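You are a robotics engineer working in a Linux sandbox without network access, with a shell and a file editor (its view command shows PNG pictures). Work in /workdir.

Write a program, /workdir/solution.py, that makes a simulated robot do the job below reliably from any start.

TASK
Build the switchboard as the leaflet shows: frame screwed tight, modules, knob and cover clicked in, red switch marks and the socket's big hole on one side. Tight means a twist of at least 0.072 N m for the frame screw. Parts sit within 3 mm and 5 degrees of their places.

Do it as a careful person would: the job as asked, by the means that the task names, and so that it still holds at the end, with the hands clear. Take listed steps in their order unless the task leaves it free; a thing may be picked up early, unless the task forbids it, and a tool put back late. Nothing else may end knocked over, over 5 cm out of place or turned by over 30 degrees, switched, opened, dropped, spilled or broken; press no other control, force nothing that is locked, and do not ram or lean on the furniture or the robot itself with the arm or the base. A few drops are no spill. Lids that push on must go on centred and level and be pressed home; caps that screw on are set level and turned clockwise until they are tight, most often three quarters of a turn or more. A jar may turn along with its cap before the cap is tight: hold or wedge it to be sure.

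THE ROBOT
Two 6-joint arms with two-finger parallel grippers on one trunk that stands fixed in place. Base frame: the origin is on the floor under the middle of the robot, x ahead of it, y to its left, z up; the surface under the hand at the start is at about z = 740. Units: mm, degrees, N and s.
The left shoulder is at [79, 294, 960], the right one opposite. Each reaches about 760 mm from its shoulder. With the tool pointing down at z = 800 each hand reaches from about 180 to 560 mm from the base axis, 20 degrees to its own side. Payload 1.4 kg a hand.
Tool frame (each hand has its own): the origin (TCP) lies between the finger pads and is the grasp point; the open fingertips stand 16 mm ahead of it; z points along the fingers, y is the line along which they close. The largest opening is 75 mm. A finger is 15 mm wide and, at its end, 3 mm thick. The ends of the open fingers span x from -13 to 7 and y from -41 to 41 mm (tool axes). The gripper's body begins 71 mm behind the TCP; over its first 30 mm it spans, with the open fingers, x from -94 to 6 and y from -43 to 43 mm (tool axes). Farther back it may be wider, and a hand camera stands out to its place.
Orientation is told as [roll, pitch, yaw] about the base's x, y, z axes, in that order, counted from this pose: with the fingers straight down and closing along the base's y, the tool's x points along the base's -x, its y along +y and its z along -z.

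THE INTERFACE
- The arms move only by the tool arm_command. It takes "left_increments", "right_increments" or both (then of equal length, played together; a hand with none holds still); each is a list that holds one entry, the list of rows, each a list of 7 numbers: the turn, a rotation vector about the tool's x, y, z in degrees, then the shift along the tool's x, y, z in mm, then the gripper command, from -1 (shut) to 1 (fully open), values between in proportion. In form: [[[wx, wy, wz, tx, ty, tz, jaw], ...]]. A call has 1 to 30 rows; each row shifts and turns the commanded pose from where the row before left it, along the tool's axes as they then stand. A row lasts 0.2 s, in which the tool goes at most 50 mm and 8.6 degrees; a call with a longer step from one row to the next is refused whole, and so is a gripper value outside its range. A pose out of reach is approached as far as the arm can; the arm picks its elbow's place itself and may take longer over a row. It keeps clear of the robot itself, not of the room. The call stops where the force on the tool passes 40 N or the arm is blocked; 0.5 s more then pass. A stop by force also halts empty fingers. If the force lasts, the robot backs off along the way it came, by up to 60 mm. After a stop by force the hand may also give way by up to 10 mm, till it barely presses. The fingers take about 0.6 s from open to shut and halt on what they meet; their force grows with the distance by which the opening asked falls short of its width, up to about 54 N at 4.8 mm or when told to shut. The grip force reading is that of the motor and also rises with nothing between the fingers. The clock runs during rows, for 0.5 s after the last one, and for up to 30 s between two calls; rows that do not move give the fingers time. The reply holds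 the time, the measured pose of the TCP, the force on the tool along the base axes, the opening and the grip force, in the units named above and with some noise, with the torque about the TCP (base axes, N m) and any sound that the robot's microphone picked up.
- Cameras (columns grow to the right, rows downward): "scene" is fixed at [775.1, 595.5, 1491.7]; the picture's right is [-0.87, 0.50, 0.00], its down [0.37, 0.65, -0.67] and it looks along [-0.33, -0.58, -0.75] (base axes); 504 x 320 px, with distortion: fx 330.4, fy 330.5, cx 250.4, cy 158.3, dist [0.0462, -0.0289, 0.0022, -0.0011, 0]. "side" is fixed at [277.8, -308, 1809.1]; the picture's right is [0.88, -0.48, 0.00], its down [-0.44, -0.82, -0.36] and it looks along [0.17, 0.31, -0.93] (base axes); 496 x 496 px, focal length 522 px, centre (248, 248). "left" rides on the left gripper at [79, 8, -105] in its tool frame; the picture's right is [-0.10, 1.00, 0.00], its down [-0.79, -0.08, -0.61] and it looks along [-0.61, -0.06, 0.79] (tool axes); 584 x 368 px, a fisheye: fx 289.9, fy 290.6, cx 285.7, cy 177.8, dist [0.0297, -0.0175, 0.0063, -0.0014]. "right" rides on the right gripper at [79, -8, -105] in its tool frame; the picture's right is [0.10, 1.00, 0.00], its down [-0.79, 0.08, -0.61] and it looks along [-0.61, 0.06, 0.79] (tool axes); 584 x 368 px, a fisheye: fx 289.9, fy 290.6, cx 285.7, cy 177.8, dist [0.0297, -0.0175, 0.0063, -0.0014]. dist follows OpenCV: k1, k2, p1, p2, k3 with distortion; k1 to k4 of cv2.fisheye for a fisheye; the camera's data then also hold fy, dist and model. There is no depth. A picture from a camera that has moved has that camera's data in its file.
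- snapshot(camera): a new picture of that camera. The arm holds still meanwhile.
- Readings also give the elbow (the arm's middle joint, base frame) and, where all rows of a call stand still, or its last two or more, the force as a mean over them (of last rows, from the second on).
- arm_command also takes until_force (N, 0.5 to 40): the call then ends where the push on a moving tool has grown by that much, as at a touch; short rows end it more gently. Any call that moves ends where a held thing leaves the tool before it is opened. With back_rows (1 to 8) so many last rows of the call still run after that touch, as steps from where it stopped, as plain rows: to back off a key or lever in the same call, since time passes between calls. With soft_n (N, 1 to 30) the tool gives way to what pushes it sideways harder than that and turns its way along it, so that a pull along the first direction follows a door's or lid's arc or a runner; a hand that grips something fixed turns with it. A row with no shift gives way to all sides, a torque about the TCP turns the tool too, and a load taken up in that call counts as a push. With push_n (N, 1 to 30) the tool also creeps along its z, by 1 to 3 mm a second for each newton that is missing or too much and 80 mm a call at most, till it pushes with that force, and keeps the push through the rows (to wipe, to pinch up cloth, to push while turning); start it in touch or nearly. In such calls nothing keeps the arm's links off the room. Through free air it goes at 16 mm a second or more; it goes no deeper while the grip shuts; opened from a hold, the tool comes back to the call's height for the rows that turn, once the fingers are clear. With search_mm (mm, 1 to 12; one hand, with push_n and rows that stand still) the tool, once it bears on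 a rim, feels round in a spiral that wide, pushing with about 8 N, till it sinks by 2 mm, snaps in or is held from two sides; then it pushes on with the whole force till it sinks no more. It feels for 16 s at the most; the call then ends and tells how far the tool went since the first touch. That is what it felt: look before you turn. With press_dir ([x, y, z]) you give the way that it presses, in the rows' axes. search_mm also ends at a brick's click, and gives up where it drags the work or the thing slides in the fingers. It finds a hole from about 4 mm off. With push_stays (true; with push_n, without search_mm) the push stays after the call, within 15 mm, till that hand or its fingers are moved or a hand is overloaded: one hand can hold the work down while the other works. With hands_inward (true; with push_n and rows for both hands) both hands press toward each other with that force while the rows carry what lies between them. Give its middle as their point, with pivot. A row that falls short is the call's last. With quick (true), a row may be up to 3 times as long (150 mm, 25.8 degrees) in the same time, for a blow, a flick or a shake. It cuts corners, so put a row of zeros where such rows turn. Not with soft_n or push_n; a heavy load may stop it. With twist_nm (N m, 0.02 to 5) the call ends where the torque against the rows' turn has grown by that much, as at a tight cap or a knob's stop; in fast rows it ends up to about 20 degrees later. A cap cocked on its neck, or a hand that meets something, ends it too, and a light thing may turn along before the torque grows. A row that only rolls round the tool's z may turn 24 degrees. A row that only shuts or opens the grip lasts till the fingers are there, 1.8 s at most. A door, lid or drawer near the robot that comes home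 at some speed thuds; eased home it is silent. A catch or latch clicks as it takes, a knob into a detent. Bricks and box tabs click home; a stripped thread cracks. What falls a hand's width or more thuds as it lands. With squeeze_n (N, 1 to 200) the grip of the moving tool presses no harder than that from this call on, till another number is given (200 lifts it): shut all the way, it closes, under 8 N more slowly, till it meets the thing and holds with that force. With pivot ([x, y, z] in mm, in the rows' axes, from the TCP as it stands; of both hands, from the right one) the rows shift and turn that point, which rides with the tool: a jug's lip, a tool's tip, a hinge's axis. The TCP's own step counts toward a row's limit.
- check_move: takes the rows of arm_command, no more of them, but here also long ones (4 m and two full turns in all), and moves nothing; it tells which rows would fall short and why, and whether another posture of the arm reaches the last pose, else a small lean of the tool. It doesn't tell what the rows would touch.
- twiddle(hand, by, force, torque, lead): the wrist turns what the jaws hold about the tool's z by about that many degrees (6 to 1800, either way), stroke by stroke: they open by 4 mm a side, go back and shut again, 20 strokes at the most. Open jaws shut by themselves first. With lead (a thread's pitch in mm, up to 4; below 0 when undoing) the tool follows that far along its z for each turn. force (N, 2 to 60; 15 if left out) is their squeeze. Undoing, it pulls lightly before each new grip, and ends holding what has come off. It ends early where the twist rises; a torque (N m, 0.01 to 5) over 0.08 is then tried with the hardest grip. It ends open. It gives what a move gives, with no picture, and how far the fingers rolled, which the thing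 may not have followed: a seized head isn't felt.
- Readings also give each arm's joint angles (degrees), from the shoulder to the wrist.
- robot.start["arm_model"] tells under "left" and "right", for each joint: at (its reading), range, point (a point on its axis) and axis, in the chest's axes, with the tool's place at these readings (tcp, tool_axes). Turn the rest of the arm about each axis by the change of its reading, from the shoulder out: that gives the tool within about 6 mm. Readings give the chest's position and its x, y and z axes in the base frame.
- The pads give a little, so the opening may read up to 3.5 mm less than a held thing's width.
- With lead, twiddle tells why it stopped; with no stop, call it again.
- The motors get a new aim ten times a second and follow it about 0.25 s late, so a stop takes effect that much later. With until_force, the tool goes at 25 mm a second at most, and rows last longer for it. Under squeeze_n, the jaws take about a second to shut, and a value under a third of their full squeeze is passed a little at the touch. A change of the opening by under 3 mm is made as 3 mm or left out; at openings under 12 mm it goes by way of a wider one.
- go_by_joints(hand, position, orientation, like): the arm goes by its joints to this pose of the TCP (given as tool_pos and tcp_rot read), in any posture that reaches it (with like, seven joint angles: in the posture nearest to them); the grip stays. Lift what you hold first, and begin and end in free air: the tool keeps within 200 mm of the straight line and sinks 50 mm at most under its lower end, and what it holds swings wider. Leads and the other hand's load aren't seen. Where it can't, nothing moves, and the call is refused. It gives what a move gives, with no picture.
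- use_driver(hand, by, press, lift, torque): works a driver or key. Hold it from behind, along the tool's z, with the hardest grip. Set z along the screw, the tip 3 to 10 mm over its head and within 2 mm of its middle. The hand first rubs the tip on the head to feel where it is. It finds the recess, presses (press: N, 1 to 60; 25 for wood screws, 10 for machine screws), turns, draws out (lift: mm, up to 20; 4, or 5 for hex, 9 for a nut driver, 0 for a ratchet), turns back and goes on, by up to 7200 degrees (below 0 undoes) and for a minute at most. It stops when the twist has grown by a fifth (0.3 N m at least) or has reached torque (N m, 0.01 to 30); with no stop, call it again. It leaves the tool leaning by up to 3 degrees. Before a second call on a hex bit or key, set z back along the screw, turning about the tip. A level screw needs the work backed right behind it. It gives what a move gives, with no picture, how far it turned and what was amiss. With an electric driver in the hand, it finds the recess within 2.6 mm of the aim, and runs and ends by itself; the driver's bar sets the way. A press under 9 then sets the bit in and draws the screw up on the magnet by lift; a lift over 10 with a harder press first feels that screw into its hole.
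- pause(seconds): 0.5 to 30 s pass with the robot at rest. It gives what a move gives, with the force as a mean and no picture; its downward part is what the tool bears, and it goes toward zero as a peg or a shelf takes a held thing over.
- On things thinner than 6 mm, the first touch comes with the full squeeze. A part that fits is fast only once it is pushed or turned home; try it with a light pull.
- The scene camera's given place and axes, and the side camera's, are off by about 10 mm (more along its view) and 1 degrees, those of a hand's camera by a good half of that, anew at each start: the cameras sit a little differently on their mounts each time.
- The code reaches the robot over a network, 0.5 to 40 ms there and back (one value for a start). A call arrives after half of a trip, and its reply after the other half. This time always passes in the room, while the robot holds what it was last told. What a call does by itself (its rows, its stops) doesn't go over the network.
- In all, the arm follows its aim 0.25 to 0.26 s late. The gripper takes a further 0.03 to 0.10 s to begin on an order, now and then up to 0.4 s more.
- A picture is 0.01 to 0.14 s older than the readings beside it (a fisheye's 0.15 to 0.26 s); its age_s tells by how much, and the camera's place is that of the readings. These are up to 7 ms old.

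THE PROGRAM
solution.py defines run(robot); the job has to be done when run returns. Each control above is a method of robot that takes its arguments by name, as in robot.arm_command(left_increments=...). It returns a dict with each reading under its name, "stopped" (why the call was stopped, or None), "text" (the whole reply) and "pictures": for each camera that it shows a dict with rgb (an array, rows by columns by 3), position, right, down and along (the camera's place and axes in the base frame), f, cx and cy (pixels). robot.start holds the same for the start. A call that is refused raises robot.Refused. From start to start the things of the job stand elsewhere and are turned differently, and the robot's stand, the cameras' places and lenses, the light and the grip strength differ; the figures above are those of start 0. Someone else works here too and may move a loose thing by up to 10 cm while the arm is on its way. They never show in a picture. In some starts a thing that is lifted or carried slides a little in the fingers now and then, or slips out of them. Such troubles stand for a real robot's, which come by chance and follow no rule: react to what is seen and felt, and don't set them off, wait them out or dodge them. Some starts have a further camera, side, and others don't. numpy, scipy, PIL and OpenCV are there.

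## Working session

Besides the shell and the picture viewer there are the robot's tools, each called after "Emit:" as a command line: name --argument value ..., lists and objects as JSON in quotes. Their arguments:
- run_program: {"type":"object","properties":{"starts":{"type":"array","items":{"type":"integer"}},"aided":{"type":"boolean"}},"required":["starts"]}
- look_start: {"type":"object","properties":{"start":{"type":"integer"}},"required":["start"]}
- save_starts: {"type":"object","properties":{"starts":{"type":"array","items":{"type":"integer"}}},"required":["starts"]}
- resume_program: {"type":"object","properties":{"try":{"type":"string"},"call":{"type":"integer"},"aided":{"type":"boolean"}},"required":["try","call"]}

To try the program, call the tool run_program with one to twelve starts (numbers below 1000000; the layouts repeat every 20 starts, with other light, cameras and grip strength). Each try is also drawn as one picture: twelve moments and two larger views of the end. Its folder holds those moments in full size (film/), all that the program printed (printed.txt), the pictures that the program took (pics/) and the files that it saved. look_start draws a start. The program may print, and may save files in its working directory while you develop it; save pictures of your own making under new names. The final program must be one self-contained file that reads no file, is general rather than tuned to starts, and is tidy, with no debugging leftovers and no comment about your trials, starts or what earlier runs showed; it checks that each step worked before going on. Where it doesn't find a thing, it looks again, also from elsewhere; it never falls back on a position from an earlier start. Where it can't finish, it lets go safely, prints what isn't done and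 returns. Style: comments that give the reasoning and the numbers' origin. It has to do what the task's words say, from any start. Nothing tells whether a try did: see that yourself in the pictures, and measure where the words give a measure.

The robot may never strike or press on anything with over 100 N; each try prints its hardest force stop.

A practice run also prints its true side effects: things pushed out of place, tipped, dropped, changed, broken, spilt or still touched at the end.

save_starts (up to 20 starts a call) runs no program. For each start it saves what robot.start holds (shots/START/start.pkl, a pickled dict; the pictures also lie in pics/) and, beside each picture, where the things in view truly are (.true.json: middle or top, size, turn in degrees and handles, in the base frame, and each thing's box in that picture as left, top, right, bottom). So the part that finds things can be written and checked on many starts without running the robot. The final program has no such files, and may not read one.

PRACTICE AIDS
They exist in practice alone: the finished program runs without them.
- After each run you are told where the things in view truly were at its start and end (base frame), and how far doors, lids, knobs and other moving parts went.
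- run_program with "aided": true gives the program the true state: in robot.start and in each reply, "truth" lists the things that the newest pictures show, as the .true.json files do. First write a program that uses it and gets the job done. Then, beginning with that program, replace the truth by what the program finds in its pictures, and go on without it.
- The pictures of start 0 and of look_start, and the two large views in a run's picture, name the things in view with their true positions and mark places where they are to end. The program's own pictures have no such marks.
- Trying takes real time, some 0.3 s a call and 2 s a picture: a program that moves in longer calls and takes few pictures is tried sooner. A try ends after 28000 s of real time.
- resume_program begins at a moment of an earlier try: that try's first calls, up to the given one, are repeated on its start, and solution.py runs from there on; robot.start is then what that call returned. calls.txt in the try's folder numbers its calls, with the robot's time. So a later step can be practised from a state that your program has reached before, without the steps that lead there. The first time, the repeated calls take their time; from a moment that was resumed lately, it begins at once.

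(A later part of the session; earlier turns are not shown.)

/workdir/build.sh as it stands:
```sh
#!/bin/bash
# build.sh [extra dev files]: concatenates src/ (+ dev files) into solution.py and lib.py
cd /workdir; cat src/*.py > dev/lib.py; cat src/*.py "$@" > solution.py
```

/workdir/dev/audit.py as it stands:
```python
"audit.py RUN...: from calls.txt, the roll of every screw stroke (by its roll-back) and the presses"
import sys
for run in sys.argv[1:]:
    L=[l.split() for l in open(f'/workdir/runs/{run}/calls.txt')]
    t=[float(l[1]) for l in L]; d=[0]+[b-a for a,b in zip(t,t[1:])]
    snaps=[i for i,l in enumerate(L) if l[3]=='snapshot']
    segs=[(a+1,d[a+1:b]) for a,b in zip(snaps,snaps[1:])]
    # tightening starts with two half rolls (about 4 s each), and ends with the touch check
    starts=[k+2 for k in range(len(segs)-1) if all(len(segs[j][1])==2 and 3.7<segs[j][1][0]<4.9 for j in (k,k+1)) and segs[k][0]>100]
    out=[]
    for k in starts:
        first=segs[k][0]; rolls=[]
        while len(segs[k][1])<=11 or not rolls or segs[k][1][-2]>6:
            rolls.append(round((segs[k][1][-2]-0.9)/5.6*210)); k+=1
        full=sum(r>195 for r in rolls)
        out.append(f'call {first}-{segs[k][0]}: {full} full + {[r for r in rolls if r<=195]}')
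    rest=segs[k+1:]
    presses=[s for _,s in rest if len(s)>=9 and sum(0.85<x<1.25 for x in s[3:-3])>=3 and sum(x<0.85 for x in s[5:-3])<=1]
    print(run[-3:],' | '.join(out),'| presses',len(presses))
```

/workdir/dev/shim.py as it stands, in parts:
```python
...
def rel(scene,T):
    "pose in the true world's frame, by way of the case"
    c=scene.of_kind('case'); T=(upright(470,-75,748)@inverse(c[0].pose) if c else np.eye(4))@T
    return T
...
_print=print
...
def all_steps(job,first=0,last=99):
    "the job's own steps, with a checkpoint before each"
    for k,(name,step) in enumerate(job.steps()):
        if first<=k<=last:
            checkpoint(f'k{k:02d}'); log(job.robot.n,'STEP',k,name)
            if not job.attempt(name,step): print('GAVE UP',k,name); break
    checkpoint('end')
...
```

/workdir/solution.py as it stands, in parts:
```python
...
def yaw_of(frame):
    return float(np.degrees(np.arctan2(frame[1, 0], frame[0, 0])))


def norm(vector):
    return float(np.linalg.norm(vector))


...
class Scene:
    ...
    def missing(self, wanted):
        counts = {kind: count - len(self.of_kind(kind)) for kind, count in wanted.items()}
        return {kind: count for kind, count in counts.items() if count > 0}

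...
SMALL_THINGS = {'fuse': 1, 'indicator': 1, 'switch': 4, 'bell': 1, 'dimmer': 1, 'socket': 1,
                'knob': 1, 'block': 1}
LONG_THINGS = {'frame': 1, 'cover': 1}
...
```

```bash
cd /workdir && cat > dev/x.py <<'E'
RESUME=None
def steps(job):
    all_steps(job,0,0)
    want={'case':[(470,-75)],'rails':[(470,-75)],'frame':[(575,-75)],'cover':[(680,-75)],'fuse':[(460,145)],'bell':[(460,205)],'indicator':[(460,265)],
          'switch':[(550,145),(550,205),(550,265),(640,205)],'dimmer':[(460,-310)],'socket':[(460,-395)],'knob':[(545,-310)],'block':[(625,-325)]}
    bad=[]
    for t in job.scene.things:
        T=rel(job.scene,t.pose)
        if min(norm(T[:2,3]-w) for w in want[t.kind])>5 or (t.kind in('switch','socket','frame') and abs(yaw_of(T))>10): bad.append((t.kind,*T[:2,3].round().tolist(),round(yaw_of(T))))
    _print('BAD',bad,'MISSING',job.scene.missing({**SMALL_THINGS,**LONG_THINGS}))
E
./build.sh dev/shim.py dev/x.py && python3 -c "import ast;ast.parse(open('solution.py').read())"
```

```text
(no output)
```

Emit:
run_program --starts '[209,301,302,303,305,306,307,310]' --aided true

```text
start 209: the program ran to its end; ended at 38 s after 26 calls; force stops 0; side effects: none; picture: runs/066_start209/film.png
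truly, at the start (base frame, mm): module frame middle [575.0, -75.0, 763.0], turned -90.0 degrees; fuse module middle [460.0, 145.0, 765.0], turned -90.0 degrees; indicator module middle [460.0, 265.0, 765.0], turned -90.0 degrees; switch module middle [550.0, 145.0, 765.0], turned -90.0 degrees; switch module middle [550.0, 205.0, 765.0], turned -90.0 degrees; switch module middle [550.0, 265.0, 765.0], turned -90.0 degrees; switch module middle [640.0, 205.0, 765.0], turned -90.0 degrees; bell module middle [460.0, 205.0, 765.0], turned -90.0 degrees; dimmer module middle [460.0, -310.0, 768.0], turned -90.0 degrees; socket module middle [460.0, -395.0, 763.0], turned -90.0 degrees; dimmer knob middle [545.0, -310.0, 756.0], turned -90.0 degrees; cover plate middle [680.0, -75.0, 763.0], turned -90.0 degrees; yellow t-shirt middle [549.0, 492.0, 772.0], its own corners (two of the hem, then the upper outer ends) [[545.0, 571.0, 741.0], [553.0, 499.0, 741.0], [451.0, 443.0, 741.0], [626.0, 547.0, 741.0]], the middle of its top edge [526.0, 408.0, 745.0], 20% lying open; cross screwdriver middle [620.0, -410.0, 763.0], turned -180.0 degrees
truly, at the end (base frame, mm): module frame middle [575.0, -75.0, 763.0], turned -90.0 degrees; frame screw middle [625.0, -305.0, 759.0], turned -90.0 degrees; frame screw middle [625.0, -345.0, 759.0], turned -90.0 degrees; fuse module middle [460.0, 145.0, 765.0], turned -90.0 degrees; indicator module middle [460.0, 265.0, 765.0], turned -90.0 degrees; switch module middle [550.0, 145.0, 765.0], turned -90.0 degrees; switch module middle [550.0, 205.0, 765.0], turned -90.0 degrees; switch module middle [550.0, 265.0, 765.0], turned -90.0 degrees; switch module middle [640.0, 205.0, 765.0], turned -90.0 degrees; bell module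 middle [460.0, 205.0, 765.0], turned -90.0 degrees; dimmer module middle [460.0, -310.0, 768.0], turned -90.0 degrees; socket module middle [460.0, -395.0, 763.0], turned -90.0 degrees; dimmer knob middle [545.0, -310.0, 756.0], turned -90.0 degrees; cover plate middle [680.0, -75.0, 763.0], turned -90.0 degrees; yellow t-shirt middle [549.0, 492.0, 772.0], its own corners (two of the hem, then the upper outer ends) [[545.0, 571.0, 741.0], [553.0, 499.0, 741.0], [451.0, 443.0, 741.0], [626.0, 547.0, 741.0]], the middle of its top edge [526.0, 408.0, 745.0], 20% lying open; switchboard leaflet middle [862.0, 152.0, 873.0], turned -90.0 degrees
BAD [] MISSING {}
26 real 207 s

start 301: the program ran to its end; ended at 36 s after 26 calls; force stops 0; side effects: none; picture: runs/066_start301/film.png
truly, at the start (base frame, mm): module frame middle [575.0, -75.0, 763.0], turned -90.0 degrees; fuse module middle [460.0, 145.0, 765.0], turned -90.0 degrees; indicator module middle [460.0, 265.0, 765.0], turned -90.0 degrees; switch module middle [550.0, 145.0, 765.0], turned -90.0 degrees; switch module middle [550.0, 205.0, 765.0], turned -90.0 degrees; switch module middle [550.0, 265.0, 765.0], turned -90.0 degrees; switch module middle [640.0, 205.0, 765.0], turned -90.0 degrees; bell module middle [460.0, 205.0, 765.0], turned -90.0 degrees; dimmer module middle [460.0, -310.0, 768.0], turned -90.0 degrees; socket module middle [460.0, -395.0, 763.0], turned -90.0 degrees; dimmer knob middle [545.0, -310.0, 756.0], turned -90.0 degrees; cover plate middle [680.0, -75.0, 763.0], turned -90.0 degrees; yellow t-shirt middle [549.0, 492.0, 772.0], its own corners (two of the hem, then the upper outer ends) [[545.0, 571.0, 741.0], [553.0, 499.0, 741.0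], [451.0, 443.0, 741.0], [626.0, 547.0, 741.0]], the middle of its top edge [526.0, 408.0, 745.0], 20% lying open; cross screwdriver middle [620.0, -410.0, 763.0], turned -180.0 degrees
truly, at the end (base frame, mm): module frame middle [575.0, -75.0, 763.0], turned -90.0 degrees; frame screw middle [625.0, -305.0, 759.0], turned -90.0 degrees; fuse module middle [460.0, 145.0, 765.0], turned -90.0 degrees; indicator module middle [460.0, 265.0, 765.0], turned -90.0 degrees; switch module middle [550.0, 145.0, 765.0], turned -90.0 degrees; switch module middle [550.0, 205.0, 765.0], turned -90.0 degrees; switch module middle [550.0, 265.0, 765.0], turned -90.0 degrees; switch module middle [640.0, 205.0, 765.0], turned -90.0 degrees; bell module middle [460.0, 205.0, 765.0], turned -90.0 degrees; dimmer module middle [460.0, -310.0, 768.0], turned -90.0 degrees; socket module middle [460.0, -395.0, 763.0], turned -90.0 degrees; dimmer knob middle [545.0, -310.0, 756.0], turned -90.0 degrees; cover plate middle [680.0, -75.0, 763.0], turned -90.0 degrees; yellow t-shirt middle [549.0, 492.0, 772.0], its own corners (two of the hem, then the upper outer ends) [[545.0, 571.0, 741.0], [553.0, 499.0, 741.0], [451.0, 443.0, 741.0], [626.0, 547.0, 741.0]], the middle of its top edge [526.0, 408.0, 745.0], 20% lying open; switchboard case middle [470.0, -75.0, 768.0], turned -90.0 degrees; switchboard leaflet middle [868.0, 72.0, 873.0], turned -90.0 degrees
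BAD [] MISSING {}
26 real 198 s

start 302: the program ran to its end; ended at 37 s after 26 calls; force stops 0; side effects: none; picture: runs/066_start302/film.png
truly, at the start (base frame, mm): module frame middle [575.0, -75.0, 763.0], turned -90.0 degrees; fuse module middle [460.0, 145.0, 765.0], turned -90.0 degrees; indicator module middle [460.0, 265.0, 765.0], turned -90.0 degrees; switch module middle [550.0, 145.0, 765.0], turned -90.0 degrees; switch module middle [550.0, 205.0, 765.0], turned -90.0 degrees; switch module middle [550.0, 265.0, 765.0], turned -90.0 degrees; switch module middle [640.0, 205.0, 765.0], turned -90.0 degrees; bell module middle [460.0, 205.0, 765.0], turned -90.0 degrees; dimmer module middle [460.0, -310.0, 768.0], turned -90.0 degrees; socket module middle [460.0, -395.0, 763.0], turned -90.0 degrees; dimmer knob middle [545.0, -310.0, 756.0], turned -90.0 degrees; cover plate middle [680.0, -75.0, 763.0], turned -90.0 degrees; yellow t-shirt middle [549.0, 492.0, 772.0], its own corners (two of the hem, then the upper outer ends) [[545.0, 571.0, 741.0], [553.0, 499.0, 741.0], [451.0, 443.0, 741.0], [626.0, 547.0, 741.0]], the middle of its top edge [526.0, 408.0, 745.0], 20% lying open; cross screwdriver middle [620.0, -410.0, 763.0], turned -180.0 degrees
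truly, at the end (base frame, mm): module frame middle [575.0, -75.0, 763.0], turned -90.0 degrees; frame screw middle [625.0, -305.0, 759.0], turned -90.0 degrees; fuse module middle [460.0, 145.0, 765.0], turned -90.0 degrees; indicator module middle [460.0, 265.0, 765.0], turned -90.0 degrees; switch module middle [550.0, 145.0, 765.0], turned -90.0 degrees; switch module middle [550.0, 205.0, 765.0], turned -90.0 degrees; switch module middle [550.0, 265.0, 765.0], turned -90.0 degrees; switch module middle [640.0, 205.0, 765.0], turned -90.0 degrees; bell module middle [460.0, 205.0, 765.0], turned -90.0 degrees; dimmer module middle [460.0, -310.0, 768.0], turned -90.0 degrees; socket module middle [460.0, -395.0, 763.0], turned -90.0 degrees; dimmer knob middle [545.0, -310.0, 756.0], turned -90.0 degrees; cover plate middle [680.0, -75.0, 763.0], turned -90.0 degrees; yellow t-shirt middle [549.0, 492.0, 772.0], its own corners (two of the hem, then the upper outer ends) [[545.0, 571.0, 741.0], [553.0, 499.0, 741.0], [451.0, 443.0, 741.0], [626.0, 547.0, 741.0]], the middle of its top edge [526.0, 408.0, 745.0], 20% lying open; switchboard leaflet middle [861.0, 163.0, 873.0], turned -88.0 degrees; switchboard case middle [470.0, -75.0, 768.0], turned -90.0 degrees
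BAD [] MISSING {}
26 real 198 s

start 303: the program ran to its end; ended at 35 s after 26 calls; force stops 0; side effects: none; picture: runs/066_start303/film.png
truly, at the start (base frame, mm): module frame middle [575.0, -75.0, 763.0], turned -90.0 degrees; fuse module middle [460.0, 145.0, 765.0], turned -90.0 degrees; indicator module middle [460.0, 265.0, 765.0], turned -90.0 degrees; switch module middle [550.0, 145.0, 765.0], turned -90.0 degrees; switch module middle [550.0, 205.0, 765.0], turned -90.0 degrees; switch module middle [550.0, 265.0, 765.0], turned -90.0 degrees; switch module middle [640.0, 205.0, 765.0], turned -90.0 degrees; bell module middle [460.0, 205.0, 765.0], turned -90.0 degrees; dimmer module middle [460.0, -310.0, 768.0], turned -90.0 degrees; socket module middle [460.0, -395.0, 763.0], turned -90.0 degrees; dimmer knob middle [545.0, -310.0, 756.0], turned -90.0 degrees; cover plate middle [680.0, -75.0, 763.0], turned -90.0 degrees; switchboard case middle [470.0, -75.0, 768.0], turned -90.0 degrees; switchboard board middle [570.0, -75.0, 749.0], turned -90.0 degrees
truly, at the end (base frame, mm): module frame middle [575.0, -75.0, 763.0], turned -90.0 degrees; frame screw middle [625.0, -305.0, 759.0], turned -90.0 degrees; fuse module middle [460.0, 145.0, 765.0], turned -90.0 degrees; indicator module middle [460.0, 265.0, 765.0], turned -90.0 degrees; switch module middle [550.0, 145.0, 765.0], turned -90.0 degrees; switch module middle [550.0, 205.0, 765.0], turned -90.0 degrees; switch module middle [550.0, 265.0, 765.0], turned -90.0 degrees; switch module middle [640.0, 205.0, 765.0], turned -90.0 degrees; bell module middle [460.0, 205.0, 765.0], turned -90.0 degrees; dimmer module middle [460.0, -310.0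, 768.0], turned -90.0 degrees; socket module middle [460.0, -395.0, 763.0], turned -90.0 degrees; dimmer knob middle [545.0, -310.0, 756.0], turned -90.0 degrees; cover plate middle [680.0, -75.0, 763.0], turned -90.0 degrees; yellow t-shirt middle [549.0, 492.0, 772.0], its own corners (two of the hem, then the upper outer ends) [[545.0, 571.0, 741.0], [553.0, 499.0, 741.0], [451.0, 443.0, 741.0], [626.0, 547.0, 741.0]], the middle of its top edge [526.0, 408.0, 745.0], 20% lying open; switchboard leaflet middle [858.0, 142.0, 873.0], turned -88.0 degrees; switchboard case middle [470.0, -75.0, 768.0], turned -90.0 degrees
BAD [] MISSING {}
26 real 191 s

start 305: the program ran to its end; ended at 36 s after 26 calls; force stops 0; side effects: none; picture: runs/066_start305/film.png
truly, at the start (base frame, mm): module frame middle [575.0, -75.0, 763.0], turned -90.0 degrees; fuse module middle [460.0, 145.0, 765.0], turned -90.0 degrees; indicator module middle [460.0, 265.0, 765.0], turned -90.0 degrees; switch module middle [550.0, 145.0, 765.0], turned -90.0 degrees; switch module middle [550.0, 205.0, 765.0], turned -90.0 degrees; switch module middle [550.0, 265.0, 765.0], turned -90.0 degrees; switch module middle [640.0, 205.0, 765.0], turned -90.0 degrees; bell module middle [460.0, 205.0, 765.0], turned -90.0 degrees; dimmer module middle [460.0, -310.0, 768.0], turned -90.0 degrees; socket module middle [460.0, -395.0, 763.0], turned -90.0 degrees; dimmer knob middle [545.0, -310.0, 756.0], turned -90.0 degrees; cover plate middle [680.0, -75.0, 763.0], turned -90.0 degrees; yellow t-shirt middle [549.0, 492.0, 772.0], its own corners (two of the hem, then the upper outer ends) [[545.0, 571.0, 741.0], [553.0, 499.0, 741.0], [451.0, 443.0, 741.0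], [626.0, 547.0, 741.0]], the middle of its top edge [526.0, 408.0, 745.0], 20% lying open; cross screwdriver middle [620.0, -410.0, 763.0], turned -180.0 degrees
truly, at the end (base frame, mm): module frame middle [575.0, -75.0, 763.0], turned -90.0 degrees; frame screw middle [625.0, -305.0, 759.0], turned -90.0 degrees; fuse module middle [460.0, 145.0, 765.0], turned -90.0 degrees; indicator module middle [460.0, 265.0, 765.0], turned -90.0 degrees; switch module middle [550.0, 145.0, 765.0], turned -90.0 degrees; switch module middle [550.0, 205.0, 765.0], turned -90.0 degrees; switch module middle [550.0, 265.0, 765.0], turned -90.0 degrees; switch module middle [640.0, 205.0, 765.0], turned -90.0 degrees; bell module middle [460.0, 205.0, 765.0], turned -90.0 degrees; dimmer module middle [460.0, -310.0, 768.0], turned -90.0 degrees; socket module middle [460.0, -395.0, 763.0], turned -90.0 degrees; dimmer knob middle [545.0, -310.0, 756.0], turned -90.0 degrees; cover plate middle [680.0, -75.0, 763.0], turned -90.0 degrees; yellow t-shirt middle [549.0, 492.0, 772.0], its own corners (two of the hem, then the upper outer ends) [[545.0, 571.0, 741.0], [553.0, 499.0, 741.0], [451.0, 443.0, 741.0], [626.0, 547.0, 741.0]], the middle of its top edge [526.0, 408.0, 745.0], 20% lying open; switchboard case middle [470.0, -75.0, 768.0], turned -90.0 degrees; switchboard leaflet middle [864.0, 68.0, 873.0], turned -90.0 degrees
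BAD [] MISSING {}
26 real 196 s

start 306: the program ran to its end; ended at 39 s after 26 calls; force stops 0; side effects: none; picture: runs/066_start306/film.png
truly, at the start (base frame, mm): module frame middle [575.0, -75.0, 763.0], turned -90.0 degrees; frame screw middle [625.0, -345.0, 759.0], turned -90.0 degrees; fuse module middle [460.0, 145.0, 765.0], turned -90.0 degrees; indicator module middle [460.0, 265.0, 765.0], turned -90.0 degrees; switch module middle [550.0, 145.0, 765.0], turned -90.0 degrees; switch module middle [550.0, 205.0, 765.0], turned -90.0 degrees; switch module middle [550.0, 265.0, 765.0], turned -90.0 degrees; switch module middle [640.0, 205.0, 765.0], turned -90.0 degrees; bell module middle [460.0, 205.0, 765.0], turned -90.0 degrees; dimmer module middle [460.0, -310.0, 768.0], turned -90.0 degrees; socket module middle [460.0, -395.0, 763.0], turned -90.0 degrees; dimmer knob middle [545.0, -310.0, 756.0], turned -90.0 degrees; cover plate middle [680.0, -75.0, 763.0], turned -90.0 degrees; yellow t-shirt middle [549.0, 492.0, 772.0], its own corners (two of the hem, then the upper outer ends) [[545.0, 571.0, 741.0], [553.0, 499.0, 741.0], [451.0, 443.0, 741.0], [626.0, 547.0, 741.0]], the middle of its top edge [526.0, 408.0, 745.0], 20% lying open
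truly, at the end (base frame, mm): module frame middle [575.0, -75.0, 763.0], turned -90.0 degrees; fuse module middle [460.0, 145.0, 765.0], turned -90.0 degrees; indicator module middle [460.0, 265.0, 765.0], turned -90.0 degrees; switch module middle [550.0, 145.0, 765.0], turned -90.0 degrees; switch module middle [550.0, 205.0, 765.0], turned -90.0 degrees; switch module middle [550.0, 265.0, 765.0], turned -90.0 degrees; switch module middle [640.0, 205.0, 765.0], turned -90.0 degrees; bell module middle [460.0, 205.0, 765.0], turned -90.0 degrees; dimmer module middle [460.0, -310.0, 768.0], turned -90.0 degrees; socket module middle [460.0, -395.0, 763.0], turned -90.0 degrees; dimmer knob middle [545.0, -310.0, 756.0], turned -90.0 degrees; cover plate middle [680.0, -75.0, 763.0], turned -90.0 degrees; yellow t-shirt middle [549.0, 492.0, 772.0], its own corners (two of the hem, then the upper outer ends) [[545.0, 571.0, 741.0], [553.0, 499.0, 741.0], [451.0, 443.0, 741.0], [626.0, 547.0, 741.0]], the middle of its top edge [526.0, 408.0, 745.0], 20% lying open; switchboard case middle [470.0, -75.0, 768.0], turned -90.0 degrees; switchboard leaflet middle [857.0, 118.0, 873.0], turned -88.0 degrees; cross screwdriver middle [620.0, -410.0, 763.0], turned -180.0 degrees
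BAD [] MISSING {}
26 real 205 s

start 307: the program ran to its end; ended at 35 s after 26 calls; force stops 0; side effects: none; picture: runs/066_start307/film.png
truly, at the start (base frame, mm): module frame middle [575.0, -75.0, 763.0], turned -90.0 degrees; fuse module middle [460.0, 145.0, 765.0], turned -90.0 degrees; indicator module middle [460.0, 265.0, 765.0], turned -90.0 degrees; switch module middle [550.0, 145.0, 765.0], turned -90.0 degrees; switch module middle [550.0, 205.0, 765.0], turned -90.0 degrees; switch module middle [550.0, 265.0, 765.0], turned -90.0 degrees; switch module middle [640.0, 205.0, 765.0], turned -90.0 degrees; bell module middle [460.0, 205.0, 765.0], turned -90.0 degrees; dimmer module middle [460.0, -310.0, 768.0], turned -90.0 degrees; socket module middle [460.0, -395.0, 763.0], turned -90.0 degrees; dimmer knob middle [545.0, -310.0, 756.0], turned -90.0 degrees; cover plate middle [680.0, -75.0, 763.0], turned -90.0 degrees; switchboard case middle [470.0, -75.0, 768.0], turned -90.0 degrees; switchboard board middle [570.0, -75.0, 749.0], turned -90.0 degrees; yellow t-shirt middle [549.0, 492.0, 772.0], its own corners (two of the hem, then the upper outer ends) [[545.0, 571.0, 741.0], [553.0, 499.0, 741.0], [451.0, 443.0, 741.0], [626.0, 547.0, 741.0]], the middle of its top edge [526.0, 408.0, 745.0], 20% lying open
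truly, at the end (base frame, mm): module frame middle [575.0, -75.0, 763.0], turned -90.0 degrees; fuse module middle [460.0, 145.0, 765.0], turned -90.0 degrees; indicator module middle [460.0, 265.0, 765.0], turned -90.0 degrees; switch module middle [550.0, 145.0, 765.0], turned -90.0 degrees; switch module middle [550.0, 205.0, 765.0], turned -90.0 degrees; switch module middle [550.0, 265.0, 765.0], turned -90.0 degrees; switch module middle [640.0, 205.0, 765.0], turned -90.0 degrees; bell module middle [460.0, 205.0, 765.0], turned -90.0 degrees; dimmer module middle [460.0, -310.0, 768.0], turned -90.0 degrees; socket module middle [460.0, -395.0, 763.0], turned -90.0 degrees; dimmer knob middle [545.0, -310.0, 756.0], turned -90.0 degrees; cover plate middle [680.0, -75.0, 763.0], turned -90.0 degrees; yellow t-shirt middle [549.0, 492.0, 772.0], its own corners (two of the hem, then the upper outer ends) [[545.0, 571.0, 741.0], [553.0, 499.0, 741.0], [451.0, 443.0, 741.0], [626.0, 547.0, 741.0]], the middle of its top edge [526.0, 408.0, 745.0], 20% lying open; switchboard case middle [470.0, -75.0, 768.0], turned -90.0 degrees; switchboard leaflet middle [867.0, 144.0, 873.0], turned -90.0 degrees; cross screwdriver middle [620.0, -410.0, 763.0], turned -180.0 degrees
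BAD [] MISSING {}
26 real 196 s

start 310: the program ran to its end; ended at 34 s after 26 calls; force stops 0; side effects: none; picture: runs/066_start310/film.png
truly, at the start (base frame, mm): module frame middle [575.0, -75.0, 763.0], turned -90.0 degrees; fuse module middle [460.0, 145.0, 765.0], turned -90.0 degrees; indicator module middle [460.0, 265.0, 765.0], turned -90.0 degrees; switch module middle [550.0, 145.0, 765.0], turned -90.0 degrees; switch module middle [550.0, 205.0, 765.0], turned -90.0 degrees; switch module middle [550.0, 265.0, 765.0], turned -90.0 degrees; switch module middle [640.0, 205.0, 765.0], turned -90.0 degrees; bell module middle [460.0, 205.0, 765.0], turned -90.0 degrees; dimmer module middle [460.0, -310.0, 768.0], turned -90.0 degrees; socket module middle [460.0, -395.0, 763.0], turned -90.0 degrees; dimmer knob middle [545.0, -310.0, 756.0], turned -90.0 degrees; cover plate middle [680.0, -75.0, 763.0], turned -90.0 degrees; switchboard case middle [470.0, -75.0, 768.0], turned -90.0 degrees; yellow t-shirt middle [549.0, 492.0, 772.0], its own corners (two of the hem, then the upper outer ends) [[545.0, 571.0, 741.0], [553.0, 499.0, 741.0], [451.0, 443.0, 741.0], [626.0, 547.0, 741.0]], the middle of its top edge [526.0, 408.0, 745.0], 20% lying open; switchboard board middle [570.0, -75.0, 749.0], turned -90.0 degrees
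truly, at the end (base frame, mm): module frame middle [575.0, -75.0, 763.0], turned -90.0 degrees; fuse module middle [460.0, 145.0, 765.0], turned -90.0 degrees; indicator module middle [460.0, 265.0, 765.0], turned -90.0 degrees; switch module middle [550.0, 145.0, 765.0], turned -90.0 degrees; switch module middle [550.0, 205.0, 765.0], turned -90.0 degrees; switch module middle [550.0, 265.0, 765.0], turned -90.0 degrees; switch module middle [640.0, 205.0, 765.0], turned -90.0 degrees; bell module middle [460.0, 205.0, 765.0], turned -90.0 degrees; dimmer module middle [460.0, -310.0, 768.0], turned -90.0 degrees; socket module middle [460.0, -395.0, 763.0], turned -90.0 degrees; dimmer knob middle [545.0, -310.0, 756.0], turned -90.0 degrees; cover plate middle [680.0, -75.0, 763.0], turned -90.0 degrees; yellow t-shirt middle [549.0, 492.0, 772.0], its own corners (two of the hem, then the upper outer ends) [[545.0, 571.0, 741.0], [553.0, 499.0, 741.0], [451.0, 443.0, 741.0], [626.0, 547.0, 741.0]], the middle of its top edge [526.0, 408.0, 745.0], 20% lying open; switchboard leaflet middle [860.0, 161.0, 873.0], turned -88.0 degrees; switchboard case middle [470.0, -75.0, 768.0], turned -90.0 degrees; cross screwdriver middle [620.0, -410.0, 763.0], turned -180.0 degrees
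BAD [] MISSING {}
26 real 197 s
```

```bash
cd /workdir && ./build.sh && cp solution.py old/solution_067.py && cp -r src old/src_067 && awk 'length>100' solution.py | wc -l && grep -c "shim\|pickle" solution.py; python3 -m pyflakes solution.py 2>/dev/null | head
```

```text
0
0
```

Emit:
run_program --starts '[216,219]'

```text
start 216: the program ran to its end; ended at 1769 s after 1355 calls; force stops 0; side effects: none; picture: runs/067_start216/film.png
truly, at the start (base frame, mm): module frame middle [575.0, -75.0, 763.0], turned -90.0 degrees; fuse module middle [460.0, 145.0, 765.0], turned -90.0 degrees; indicator module middle [460.0, 265.0, 765.0], turned -90.0 degrees; switch module middle [550.0, 145.0, 765.0], turned -90.0 degrees; switch module middle [550.0, 205.0, 765.0], turned -90.0 degrees; switch module middle [550.0, 265.0, 765.0], turned -90.0 degrees; switch module middle [640.0, 205.0, 765.0], turned -90.0 degrees; bell module middle [460.0, 205.0, 765.0], turned -90.0 degrees; dimmer module middle [460.0, -310.0, 768.0], turned -90.0 degrees; socket module middle [460.0, -395.0, 763.0], turned -90.0 degrees; dimmer knob middle [545.0, -310.0, 756.0], turned -90.0 degrees; cover plate middle [680.0, -75.0, 763.0], turned -90.0 degrees; switchboard case middle [470.0, -75.0, 768.0], turned -90.0 degrees; switchboard board middle [570.0, -75.0, 749.0], turned -90.0 degrees; yellow t-shirt middle [549.0, 492.0, 772.0], its own corners (two of the hem, then the upper outer ends) [[545.0, 571.0, 741.0], [553.0, 499.0, 741.0], [451.0, 443.0, 741.0], [626.0, 547.0, 741.0]], the middle of its top edge [526.0, 408.0, 745.0], 20% lying open
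truly, at the end (base frame, mm): module frame middle [471.0, -73.0, 787.0], turned -90.0 degrees; frame screw middle [470.0, -222.0, 785.0], turned -118.0 degrees; fuse module middle [472.0, 52.0, 789.0], turned -90.0 degrees; indicator module middle [471.0, 27.0, 789.0], turned -90.0 degrees; switch module middle [472.0, 2.0, 790.0], turned -90.0 degrees; switch module middle [471.0, -23.0, 789.0], turned -90.0 degrees; switch module middle [472.0, -73.0, 790.0], turned -90.0 degrees; switch module middle [472.0, -48.0, 789.0], turned -90.0 degrees; bell module middle [471.0, -98.0, 789.0], turned -90.0 degrees; dimmer module middle [471.0, -136.0, 793.0], turned -90.0 degrees; socket module middle [471.0, -186.0, 788.0], turned -90.0 degrees; dimmer knob middle [471.0, -136.0, 811.0], turned -90.0 degrees; cover plate middle [471.0, -73.0, 798.0], turned -90.0 degrees; yellow t-shirt middle [549.0, 492.0, 772.0], its own corners (two of the hem, then the upper outer ends) [[545.0, 571.0, 741.0], [553.0, 499.0, 741.0], [451.0, 443.0, 741.0], [626.0, 547.0, 741.0]], the middle of its top edge [526.0, 408.0, 745.0], 20% lying open; switchboard case middle [471.0, -74.0, 768.0], turned -90.0 degrees; cross screwdriver middle [620.0, -410.0, 763.0], turned 180.0 degrees
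The switchboard is built.

start 219: the program ran to its end; ended at 1813 s after 1372 calls; force stops 0; side effects: none; picture: runs/067_start219/film.png
truly, at the start (base frame, mm): module frame middle [575.0, -75.0, 763.0], turned -90.0 degrees; fuse module middle [460.0, 145.0, 765.0], turned -90.0 degrees; indicator module middle [460.0, 265.0, 765.0], turned -90.0 degrees; switch module middle [550.0, 145.0, 765.0], turned -90.0 degrees; switch module middle [550.0, 205.0, 765.0], turned -90.0 degrees; switch module middle [550.0, 265.0, 765.0], turned -90.0 degrees; switch module middle [640.0, 205.0, 765.0], turned -90.0 degrees; bell module middle [460.0, 205.0, 765.0], turned -90.0 degrees; dimmer module middle [460.0, -310.0, 768.0], turned -90.0 degrees; socket module middle [460.0, -395.0, 763.0], turned -90.0 degrees; dimmer knob middle [545.0, -310.0, 756.0], turned -90.0 degrees; cover plate middle [680.0, -75.0, 763.0], turned -90.0 degrees; yellow t-shirt middle [549.0, 492.0, 772.0], its own corners (two of the hem, then the upper outer ends) [[545.0, 571.0, 741.0], [553.0, 499.0, 741.0], [451.0, 443.0, 741.0], [626.0, 547.0, 741.0]], the middle of its top edge [526.0, 408.0, 745.0], 20% lying open; cross screwdriver middle [620.0, -410.0, 763.0], turned -180.0 degrees
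truly, at the end (base frame, mm): module frame middle [470.0, -74.0, 787.0], turned -90.0 degrees; frame screw middle [469.0, -222.0, 785.0], turned -117.0 degrees; fuse module middle [470.0, 51.0, 789.0], turned -90.0 degrees; indicator module middle [470.0, 26.0, 789.0], turned -90.0 degrees; switch module middle [471.0, 1.0, 789.0], turned -90.0 degrees; switch module middle [471.0, -24.0, 790.0], turned -90.0 degrees; switch module middle [471.0, -74.0, 789.0], turned -90.0 degrees; switch module middle [471.0, -49.0, 790.0], turned -90.0 degrees; bell module middle [470.0, -99.0, 789.0], turned -90.0 degrees; dimmer module middle [470.0, -137.0, 793.0], turned -90.0 degrees; socket module middle [470.0, -187.0, 788.0], turned -90.0 degrees; dimmer knob middle [470.0, -137.0, 811.0], turned -90.0 degrees; cover plate middle [470.0, -74.0, 798.0], turned -90.0 degrees; yellow t-shirt middle [549.0, 492.0, 772.0], its own corners (two of the hem, then the upper outer ends) [[545.0, 571.0, 741.0], [553.0, 499.0, 741.0], [451.0, 443.0, 741.0], [626.0, 547.0, 741.0]], the middle of its top edge [526.0, 408.0, 745.0], 20% lying open; switchboard case middle [470.0, -74.0, 768.0], turned -90.0 degrees; cross screwdriver middle [620.0, -409.0, 763.0], turned -180.0 degrees
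The switchboard is built.
```

```bash
cd /workdir && cmp solution.py old/solution_067.py && cmp solution.py runs/067_start216/solution.py; python3 dev/audit.py 067_start216 067_start219 | cut -c1-260
```

```text
216 call 137-210: 0 full + [98, 98, 94, 94, 19, 11, 26, 15, 8, 22] | call 249-437: 8 full + [94, 94, 94, 94, 19, 8, 116, 120, 172, 4, 49, 45, 45] | call 307-437: 8 full + [172, 4, 49, 45, 45] | call 464-594: 8 full + [139, 0, 45, 49, 49] | presses 10
219 call 147-220: 0 full + [94, 90, 98, 90, 19, 8, 26, 22, 7, 22] | call 258-446: 8 full + [94, 94, 98, 94, 22, 11, 116, 120, 116, 4, 45, 49, 45] | call 316-446: 8 full + [116, 4, 45, 49, 45] | call 473-603: 8 full + [139, 4, 49, 45, 49] | presses 11
```

Emit:
run_program --starts '[223,226,227,230,231,234]'

```text
start 223: the program ran to its end; ended at 1765 s after 1378 calls; force stops 0; side effects: none; picture: runs/068_start223/film.png
truly, at the start (base frame, mm): module frame middle [575.0, -75.0, 763.0], turned -90.0 degrees; fuse module middle [460.0, 145.0, 765.0], turned -90.0 degrees; indicator module middle [460.0, 265.0, 765.0], turned -90.0 degrees; switch module middle [550.0, 145.0, 765.0], turned -90.0 degrees; switch module middle [550.0, 205.0, 765.0], turned -90.0 degrees; switch module middle [550.0, 265.0, 765.0], turned -90.0 degrees; switch module middle [640.0, 205.0, 765.0], turned -90.0 degrees; bell module middle [460.0, 205.0, 765.0], turned -90.0 degrees; dimmer module middle [460.0, -310.0, 768.0], turned -90.0 degrees; socket module middle [460.0, -395.0, 763.0], turned -90.0 degrees; dimmer knob middle [545.0, -310.0, 756.0], turned -90.0 degrees; cover plate middle [680.0, -75.0, 763.0], turned -90.0 degrees; switchboard case middle [470.0, -75.0, 768.0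], turned -90.0 degrees; switchboard board middle [570.0, -75.0, 749.0], turned -90.0 degrees; yellow t-shirt middle [549.0, 492.0, 772.0], its own corners (two of the hem, then the upper outer ends) [[545.0, 571.0, 741.0], [553.0, 499.0, 741.0], [451.0, 443.0, 741.0], [626.0, 547.0, 741.0]], the middle of its top edge [526.0, 408.0, 745.0], 20% lying open
truly, at the end (base frame, mm): module frame middle [470.0, -74.0, 787.0], turned -90.0 degrees; frame screw middle [470.0, -222.0, 785.0], turned -127.0 degrees; fuse module middle [470.0, 51.0, 789.0], turned -90.0 degrees; indicator module middle [471.0, 26.0, 789.0], turned -90.0 degrees; switch module middle [471.0, 1.0, 790.0], turned -90.0 degrees; switch module middle [471.0, -24.0, 790.0], turned -90.0 degrees; switch module middle [470.0, -74.0, 789.0], turned -90.0 degrees; switch module middle [471.0, -49.0, 790.0], turned -90.0 degrees; bell module middle [470.0, -99.0, 789.0], turned -90.0 degrees; dimmer module middle [470.0, -137.0, 793.0], turned -90.0 degrees; socket module middle [470.0, -187.0, 788.0], turned -90.0 degrees; dimmer knob middle [470.0, -137.0, 811.0], turned -91.0 degrees; cover plate middle [470.0, -74.0, 798.0], turned -90.0 degrees; yellow t-shirt middle [549.0, 492.0, 772.0], its own corners (two of the hem, then the upper outer ends) [[545.0, 571.0, 741.0], [553.0, 499.0, 741.0], [451.0, 443.0, 741.0], [626.0, 547.0, 741.0]], the middle of its top edge [526.0, 408.0, 745.0], 20% lying open; switchboard case middle [470.0, -74.0, 768.0], turned -90.0 degrees; cross screwdriver middle [620.0, -410.0, 763.0], turned 180.0 degrees
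The switchboard is built.

start 226: the program ran to its end; ended at 1733 s after 1351 calls; force stops 0; side effects: none; picture: runs/068_start226/film.png
truly, at the start (base frame, mm): module frame middle [575.0, -75.0, 763.0], turned -90.0 degrees; fuse module middle [460.0, 145.0, 765.0], turned -90.0 degrees; indicator module middle [460.0, 265.0, 765.0], turned -90.0 degrees; switch module middle [550.0, 145.0, 765.0], turned -90.0 degrees; switch module middle [550.0, 205.0, 765.0], turned -90.0 degrees; switch module middle [550.0, 265.0, 765.0], turned -90.0 degrees; switch module middle [640.0, 205.0, 765.0], turned -90.0 degrees; bell module middle [460.0, 205.0, 765.0], turned -90.0 degrees; dimmer module middle [460.0, -310.0, 768.0], turned -90.0 degrees; socket module middle [460.0, -395.0, 763.0], turned -90.0 degrees; dimmer knob middle [545.0, -310.0, 756.0], turned -90.0 degrees; cover plate middle [680.0, -75.0, 763.0], turned -90.0 degrees; yellow t-shirt middle [549.0, 492.0, 772.0], its own corners (two of the hem, then the upper outer ends) [[545.0, 571.0, 741.0], [553.0, 499.0, 741.0], [451.0, 443.0, 741.0], [626.0, 547.0, 741.0]], the middle of its top edge [526.0, 408.0, 745.0], 20% lying open; cross screwdriver middle [620.0, -410.0, 763.0], turned -180.0 degrees
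truly, at the end (base frame, mm): module frame middle [471.0, -74.0, 787.0], turned -90.0 degrees; frame screw middle [470.0, -223.0, 785.0], turned -115.0 degrees; fuse module middle [471.0, 51.0, 789.0], turned -90.0 degrees; indicator module middle [471.0, 26.0, 789.0], turned -90.0 degrees; switch module middle [472.0, 1.0, 789.0], turned -90.0 degrees; switch module middle [471.0, -24.0, 789.0], turned -90.0 degrees; switch module middle [471.0, -74.0, 789.0], turned -90.0 degrees; switch module middle [472.0, -49.0, 789.0], turned -90.0 degrees; bell module middle [471.0, -99.0, 789.0], turned -91.0 degrees; dimmer module middle [471.0, -137.0, 793.0], turned -90.0 degrees; socket module middle [471.0, -187.0, 788.0], turned -90.0 degrees; dimmer knob middle [471.0, -137.0, 811.0], turned -90.0 degrees; cover plate middle [471.0, -74.0, 798.0], turned -90.0 degrees; switchboard case middle [470.0, -75.0, 768.0], turned -90.0 degrees; yellow t-shirt middle [549.0, 492.0, 772.0], its own corners (two of the hem, then the upper outer ends) [[545.0, 571.0, 741.0], [553.0, 499.0, 741.0], [451.0, 443.0, 741.0], [626.0, 547.0, 741.0]], the middle of its top edge [526.0, 408.0, 745.0], 20% lying open; cross screwdriver middle [620.0, -410.0, 763.0], turned 180.0 degrees
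Trouble with fitting the switch in slot 4: the switch is no longer where it was
The switchboard is built.

start 227: the program ran to its end; ended at 1779 s after 1359 calls; force stops 1, the hardest at 40 N; side effects: none; picture: runs/068_start227/film.png
truly, at the start (base frame, mm): module frame middle [575.0, -75.0, 763.0], turned -90.0 degrees; fuse module middle [460.0, 145.0, 765.0], turned -90.0 degrees; indicator module middle [460.0, 265.0, 765.0], turned -90.0 degrees; switch module middle [550.0, 145.0, 765.0], turned -90.0 degrees; switch module middle [550.0, 205.0, 765.0], turned -90.0 degrees; switch module middle [550.0, 265.0, 765.0], turned -90.0 degrees; switch module middle [640.0, 205.0, 765.0], turned -90.0 degrees; bell module middle [460.0, 205.0, 765.0], turned -90.0 degrees; dimmer module middle [460.0, -310.0, 768.0], turned -90.0 degrees; socket module middle [460.0, -395.0, 763.0], turned -90.0 degrees; dimmer knob middle [545.0, -310.0, 756.0], turned -90.0 degrees; cover plate middle [680.0, -75.0, 763.0], turned -90.0 degrees; switchboard case middle [470.0, -75.0, 768.0], turned -90.0 degrees; switchboard board middle [570.0, -75.0, 749.0], turned -90.0 degrees; yellow t-shirt middle [549.0, 492.0, 772.0], its own corners (two of the hem, then the upper outer ends) [[545.0, 571.0, 741.0], [553.0, 499.0, 741.0], [451.0, 443.0, 741.0], [626.0, 547.0, 741.0]], the middle of its top edge [526.0, 408.0, 745.0], 20% lying open
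truly, at the end (base frame, mm): module frame middle [471.0, -76.0, 787.0], turned -90.0 degrees; frame screw middle [471.0, -223.0, 785.0], turned -125.0 degrees; fuse module middle [470.0, 49.0, 789.0], turned -89.0 degrees; indicator module middle [470.0, 24.0, 789.0], turned -90.0 degrees; switch module middle [470.0, -1.0, 789.0], turned -90.0 degrees; switch module middle [471.0, -26.0, 789.0], turned -90.0 degrees; switch module middle [471.0, -76.0, 789.0], turned -90.0 degrees; switch module middle [471.0, -51.0, 789.0], turned -90.0 degrees; bell module middle [471.0, -101.0, 789.0], turned -90.0 degrees; dimmer module middle [471.0, -138.0, 793.0], turned -90.0 degrees; socket module middle [471.0, -188.0, 788.0], turned -90.0 degrees; dimmer knob middle [471.0, -138.0, 811.0], turned -90.0 degrees; cover plate middle [471.0, -76.0, 798.0], turned -90.0 degrees; switchboard case middle [471.0, -75.0, 768.0], turned -90.0 degrees; yellow t-shirt middle [549.0, 492.0, 772.0], its own corners (two of the hem, then the upper outer ends) [[545.0, 571.0, 741.0], [553.0, 499.0, 741.0], [451.0, 443.0, 741.0], [626.0, 547.0, 741.0]], the middle of its top edge [526.0, 408.0, 745.0], 20% lying open; cross screwdriver middle [620.0, -410.0, 763.0], turned 180.0 degrees
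The switchboard is built.

start 230: the program ran to its end; ended at 1602 s after 1091 calls; force stops 0; side effects: none; picture: runs/068_start230/film.png
truly, at the start (base frame, mm): module frame middle [575.0, -75.0, 763.0], turned -90.0 degrees; fuse module middle [460.0, 145.0, 765.0], turned -90.0 degrees; indicator module middle [460.0, 265.0, 765.0], turned -90.0 degrees; switch module middle [550.0, 145.0, 765.0], turned -90.0 degrees; switch module middle [550.0, 205.0, 765.0], turned -90.0 degrees; switch module middle [550.0, 265.0, 765.0], turned -90.0 degrees; switch module middle [640.0, 205.0, 765.0], turned -90.0 degrees; bell module middle [460.0, 205.0, 765.0], turned -90.0 degrees; dimmer module middle [460.0, -310.0, 768.0], turned -90.0 degrees; socket module middle [460.0, -395.0, 763.0], turned -90.0 degrees; dimmer knob middle [545.0, -310.0, 756.0], turned -90.0 degrees; cover plate middle [680.0, -75.0, 763.0], turned -90.0 degrees; yellow t-shirt middle [549.0, 492.0, 772.0], its own corners (two of the hem, then the upper outer ends) [[545.0, 571.0, 741.0], [553.0, 499.0, 741.0], [451.0, 443.0, 741.0], [626.0, 547.0, 741.0]], the middle of its top edge [526.0, 408.0, 745.0], 20% lying open
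truly, at the end (base frame, mm): module frame middle [470.0, -75.0, 787.0], turned -90.0 degrees; frame screw middle [471.0, 73.0, 785.0], turned -122.0 degrees; frame screw middle [469.0, -223.0, 785.0], turned -117.0 degrees; fuse module middle [470.0, 50.0, 789.0], turned -90.0 degrees; indicator module middle [470.0, 25.0, 789.0], turned -90.0 degrees; switch module middle [470.0, 0.0, 789.0], turned -90.0 degrees; switch module middle [470.0, -25.0, 789.0], turned -90.0 degrees; switch module middle [550.0, 265.0, 765.0], turned -90.0 degrees; switch module middle [648.0, 129.0, 760.0], turned -83.0 degrees; bell module middle [460.0, 205.0, 765.0], turned -90.0 degrees; dimmer module middle [460.0, -310.0, 768.0], turned -90.0 degrees; socket module middle [460.0, -395.0, 763.0], turned -90.0 degrees; dimmer knob middle [545.0, -310.0, 756.0], turned -90.0 degrees; cover plate middle [680.0, -75.0, 763.0], turned -90.0 degrees; switchboard case middle [470.0, -75.0, 768.0], turned -90.0 degrees; cross screwdriver middle [620.0, -410.0, 763.0], turned 180.0 degrees
Trouble with fitting the switch in slot 5: the switch is no longer where it was
Trouble with fitting the switch in slot 5: not to be seen: switch
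Trouble with fitting the switch in slot 5: not to be seen: switch
Trouble with fitting the switch in slot 5: not to be seen: switch
Not done: fitting the switch in slot 5; fitting the switch in slot 6; fitting the bell in slot 7; fitting the dimmer in slot 8; fitting the socket in slot 9; fitting the knob; fitting the cover.

start 231: the program ran to its end; ended at 1858 s after 1407 calls; force stops 0; side effects: none; picture: runs/068_start231/film.png
truly, at the start (base frame, mm): module frame middle [575.0, -75.0, 763.0], turned -90.0 degrees; fuse module middle [460.0, 145.0, 765.0], turned -90.0 degrees; indicator module middle [460.0, 265.0, 765.0], turned -90.0 degrees; switch module middle [550.0, 145.0, 765.0], turned -90.0 degrees; switch module middle [550.0, 205.0, 765.0], turned -90.0 degrees; switch module middle [550.0, 265.0, 765.0], turned -90.0 degrees; switch module middle [640.0, 205.0, 765.0], turned -90.0 degrees; bell module middle [460.0, 205.0, 765.0], turned -90.0 degrees; dimmer module middle [460.0, -310.0, 768.0], turned -90.0 degrees; socket module middle [460.0, -395.0, 763.0], turned -90.0 degrees; dimmer knob middle [545.0, -310.0, 756.0], turned -90.0 degrees; cover plate middle [680.0, -75.0, 763.0], turned -90.0 degrees; switchboard case middle [470.0, -75.0, 768.0], turned -90.0 degrees; switchboard board middle [570.0, -75.0, 749.0], turned -90.0 degrees; yellow t-shirt middle [549.0, 492.0, 772.0], its own corners (two of the hem, then the upper outer ends) [[545.0, 571.0, 741.0], [553.0, 499.0, 741.0], [451.0, 443.0, 741.0], [626.0, 547.0, 741.0]], the middle of its top edge [526.0, 408.0, 745.0], 20% lying open
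truly, at the end (base frame, mm): module frame middle [471.0, -74.0, 787.0], turned -90.0 degrees; frame screw middle [471.0, -223.0, 785.0], turned -137.0 degrees; fuse module middle [470.0, 51.0, 789.0], turned -90.0 degrees; indicator module middle [470.0, 26.0, 789.0], turned -90.0 degrees; switch module middle [471.0, 1.0, 789.0], turned -90.0 degrees; switch module middle [471.0, -24.0, 789.0], turned -90.0 degrees; switch module middle [471.0, -74.0, 789.0], turned -90.0 degrees; switch module middle [471.0, -49.0, 789.0], turned -90.0 degrees; bell module middle [471.0, -99.0, 789.0], turned -90.0 degrees; dimmer module middle [471.0, -137.0, 793.0], turned -90.0 degrees; socket module middle [471.0, -187.0, 788.0], turned -90.0 degrees; dimmer knob middle [471.0, -137.0, 811.0], turned -91.0 degrees; cover plate middle [471.0, -74.0, 798.0], turned -90.0 degrees; yellow t-shirt middle [549.0, 492.0, 772.0], its own corners (two of the hem, then the upper outer ends) [[545.0, 571.0, 741.0], [553.0, 499.0, 741.0], [451.0, 443.0, 741.0], [626.0, 547.0, 741.0]], the middle of its top edge [526.0, 408.0, 745.0], 20% lying open; switchboard case middle [471.0, -75.0, 768.0], turned -90.0 degrees; cross screwdriver middle [620.0, -410.0, 763.0], turned -180.0 degrees
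Trouble with tightening the right screw: the fingers do not get hold of the head
The switchboard is built.

start 234: the program ran to its end; ended at 1766 s after 1368 calls; force stops 4, the hardest at 53 N; side effects: none; picture: runs/068_start234/film.png
truly, at the start (base frame, mm): module frame middle [575.0, -75.0, 763.0], turned -90.0 degrees; fuse module middle [460.0, 145.0, 765.0], turned -90.0 degrees; indicator module middle [460.0, 265.0, 765.0], turned -90.0 degrees; switch module middle [550.0, 145.0, 765.0], turned -90.0 degrees; switch module middle [550.0, 205.0, 765.0], turned -90.0 degrees; switch module middle [550.0, 265.0, 765.0], turned -90.0 degrees; switch module middle [640.0, 205.0, 765.0], turned -90.0 degrees; bell module middle [460.0, 205.0, 765.0], turned -90.0 degrees; dimmer module middle [460.0, -310.0, 768.0], turned -90.0 degrees; socket module middle [460.0, -395.0, 763.0], turned -90.0 degrees; dimmer knob middle [545.0, -310.0, 756.0], turned -90.0 degrees; cover plate middle [680.0, -75.0, 763.0], turned -90.0 degrees; switchboard case middle [470.0, -75.0, 768.0], turned -90.0 degrees; switchboard board middle [570.0, -75.0, 749.0], turned -90.0 degrees; yellow t-shirt middle [549.0, 492.0, 772.0], its own corners (two of the hem, then the upper outer ends) [[545.0, 571.0, 741.0], [553.0, 499.0, 741.0], [451.0, 443.0, 741.0], [626.0, 547.0, 741.0]], the middle of its top edge [526.0, 408.0, 745.0], 20% lying open
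truly, at the end (base frame, mm): module frame middle [470.0, -75.0, 787.0], turned -90.0 degrees; frame screw middle [470.0, -222.0, 785.0], turned -107.0 degrees; fuse module middle [470.0, 50.0, 789.0], turned -90.0 degrees; indicator module middle [471.0, 25.0, 789.0], turned -90.0 degrees; switch module middle [471.0, 0.0, 789.0], turned -90.0 degrees; switch module middle [471.0, -25.0, 790.0], turned -90.0 degrees; switch module middle [470.0, -75.0, 790.0], turned -90.0 degrees; switch module middle [471.0, -50.0, 789.0], turned -90.0 degrees; bell module middle [470.0, -100.0, 789.0], turned -90.0 degrees; dimmer module middle [470.0, -137.0, 793.0], turned -90.0 degrees; socket module middle [470.0, -187.0, 788.0], turned -90.0 degrees; dimmer knob middle [470.0, -137.0, 811.0], turned -90.0 degrees; cover plate middle [470.0, -75.0, 798.0], turned -90.0 degrees; yellow t-shirt middle [549.0, 492.0, 772.0], its own corners (two of the hem, then the upper outer ends) [[545.0, 571.0, 741.0], [553.0, 499.0, 741.0], [451.0, 443.0, 741.0], [626.0, 547.0, 741.0]], the middle of its top edge [526.0, 408.0, 745.0], 20% lying open; switchboard case middle [471.0, -74.0, 768.0], turned -90.0 degrees; cross screwdriver middle [620.0, -410.0, 763.0], turned -180.0 degrees
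Trouble with fitting the cover: the cover has slipped out of the fingers
Trouble with fitting the cover: the right arm was stopped: stopped in row 2 (right hand): the force on the tool passed its limit at 53 N (the readings are from after the stop); the commanded pose is now the measured one
The switchboard is built.
```

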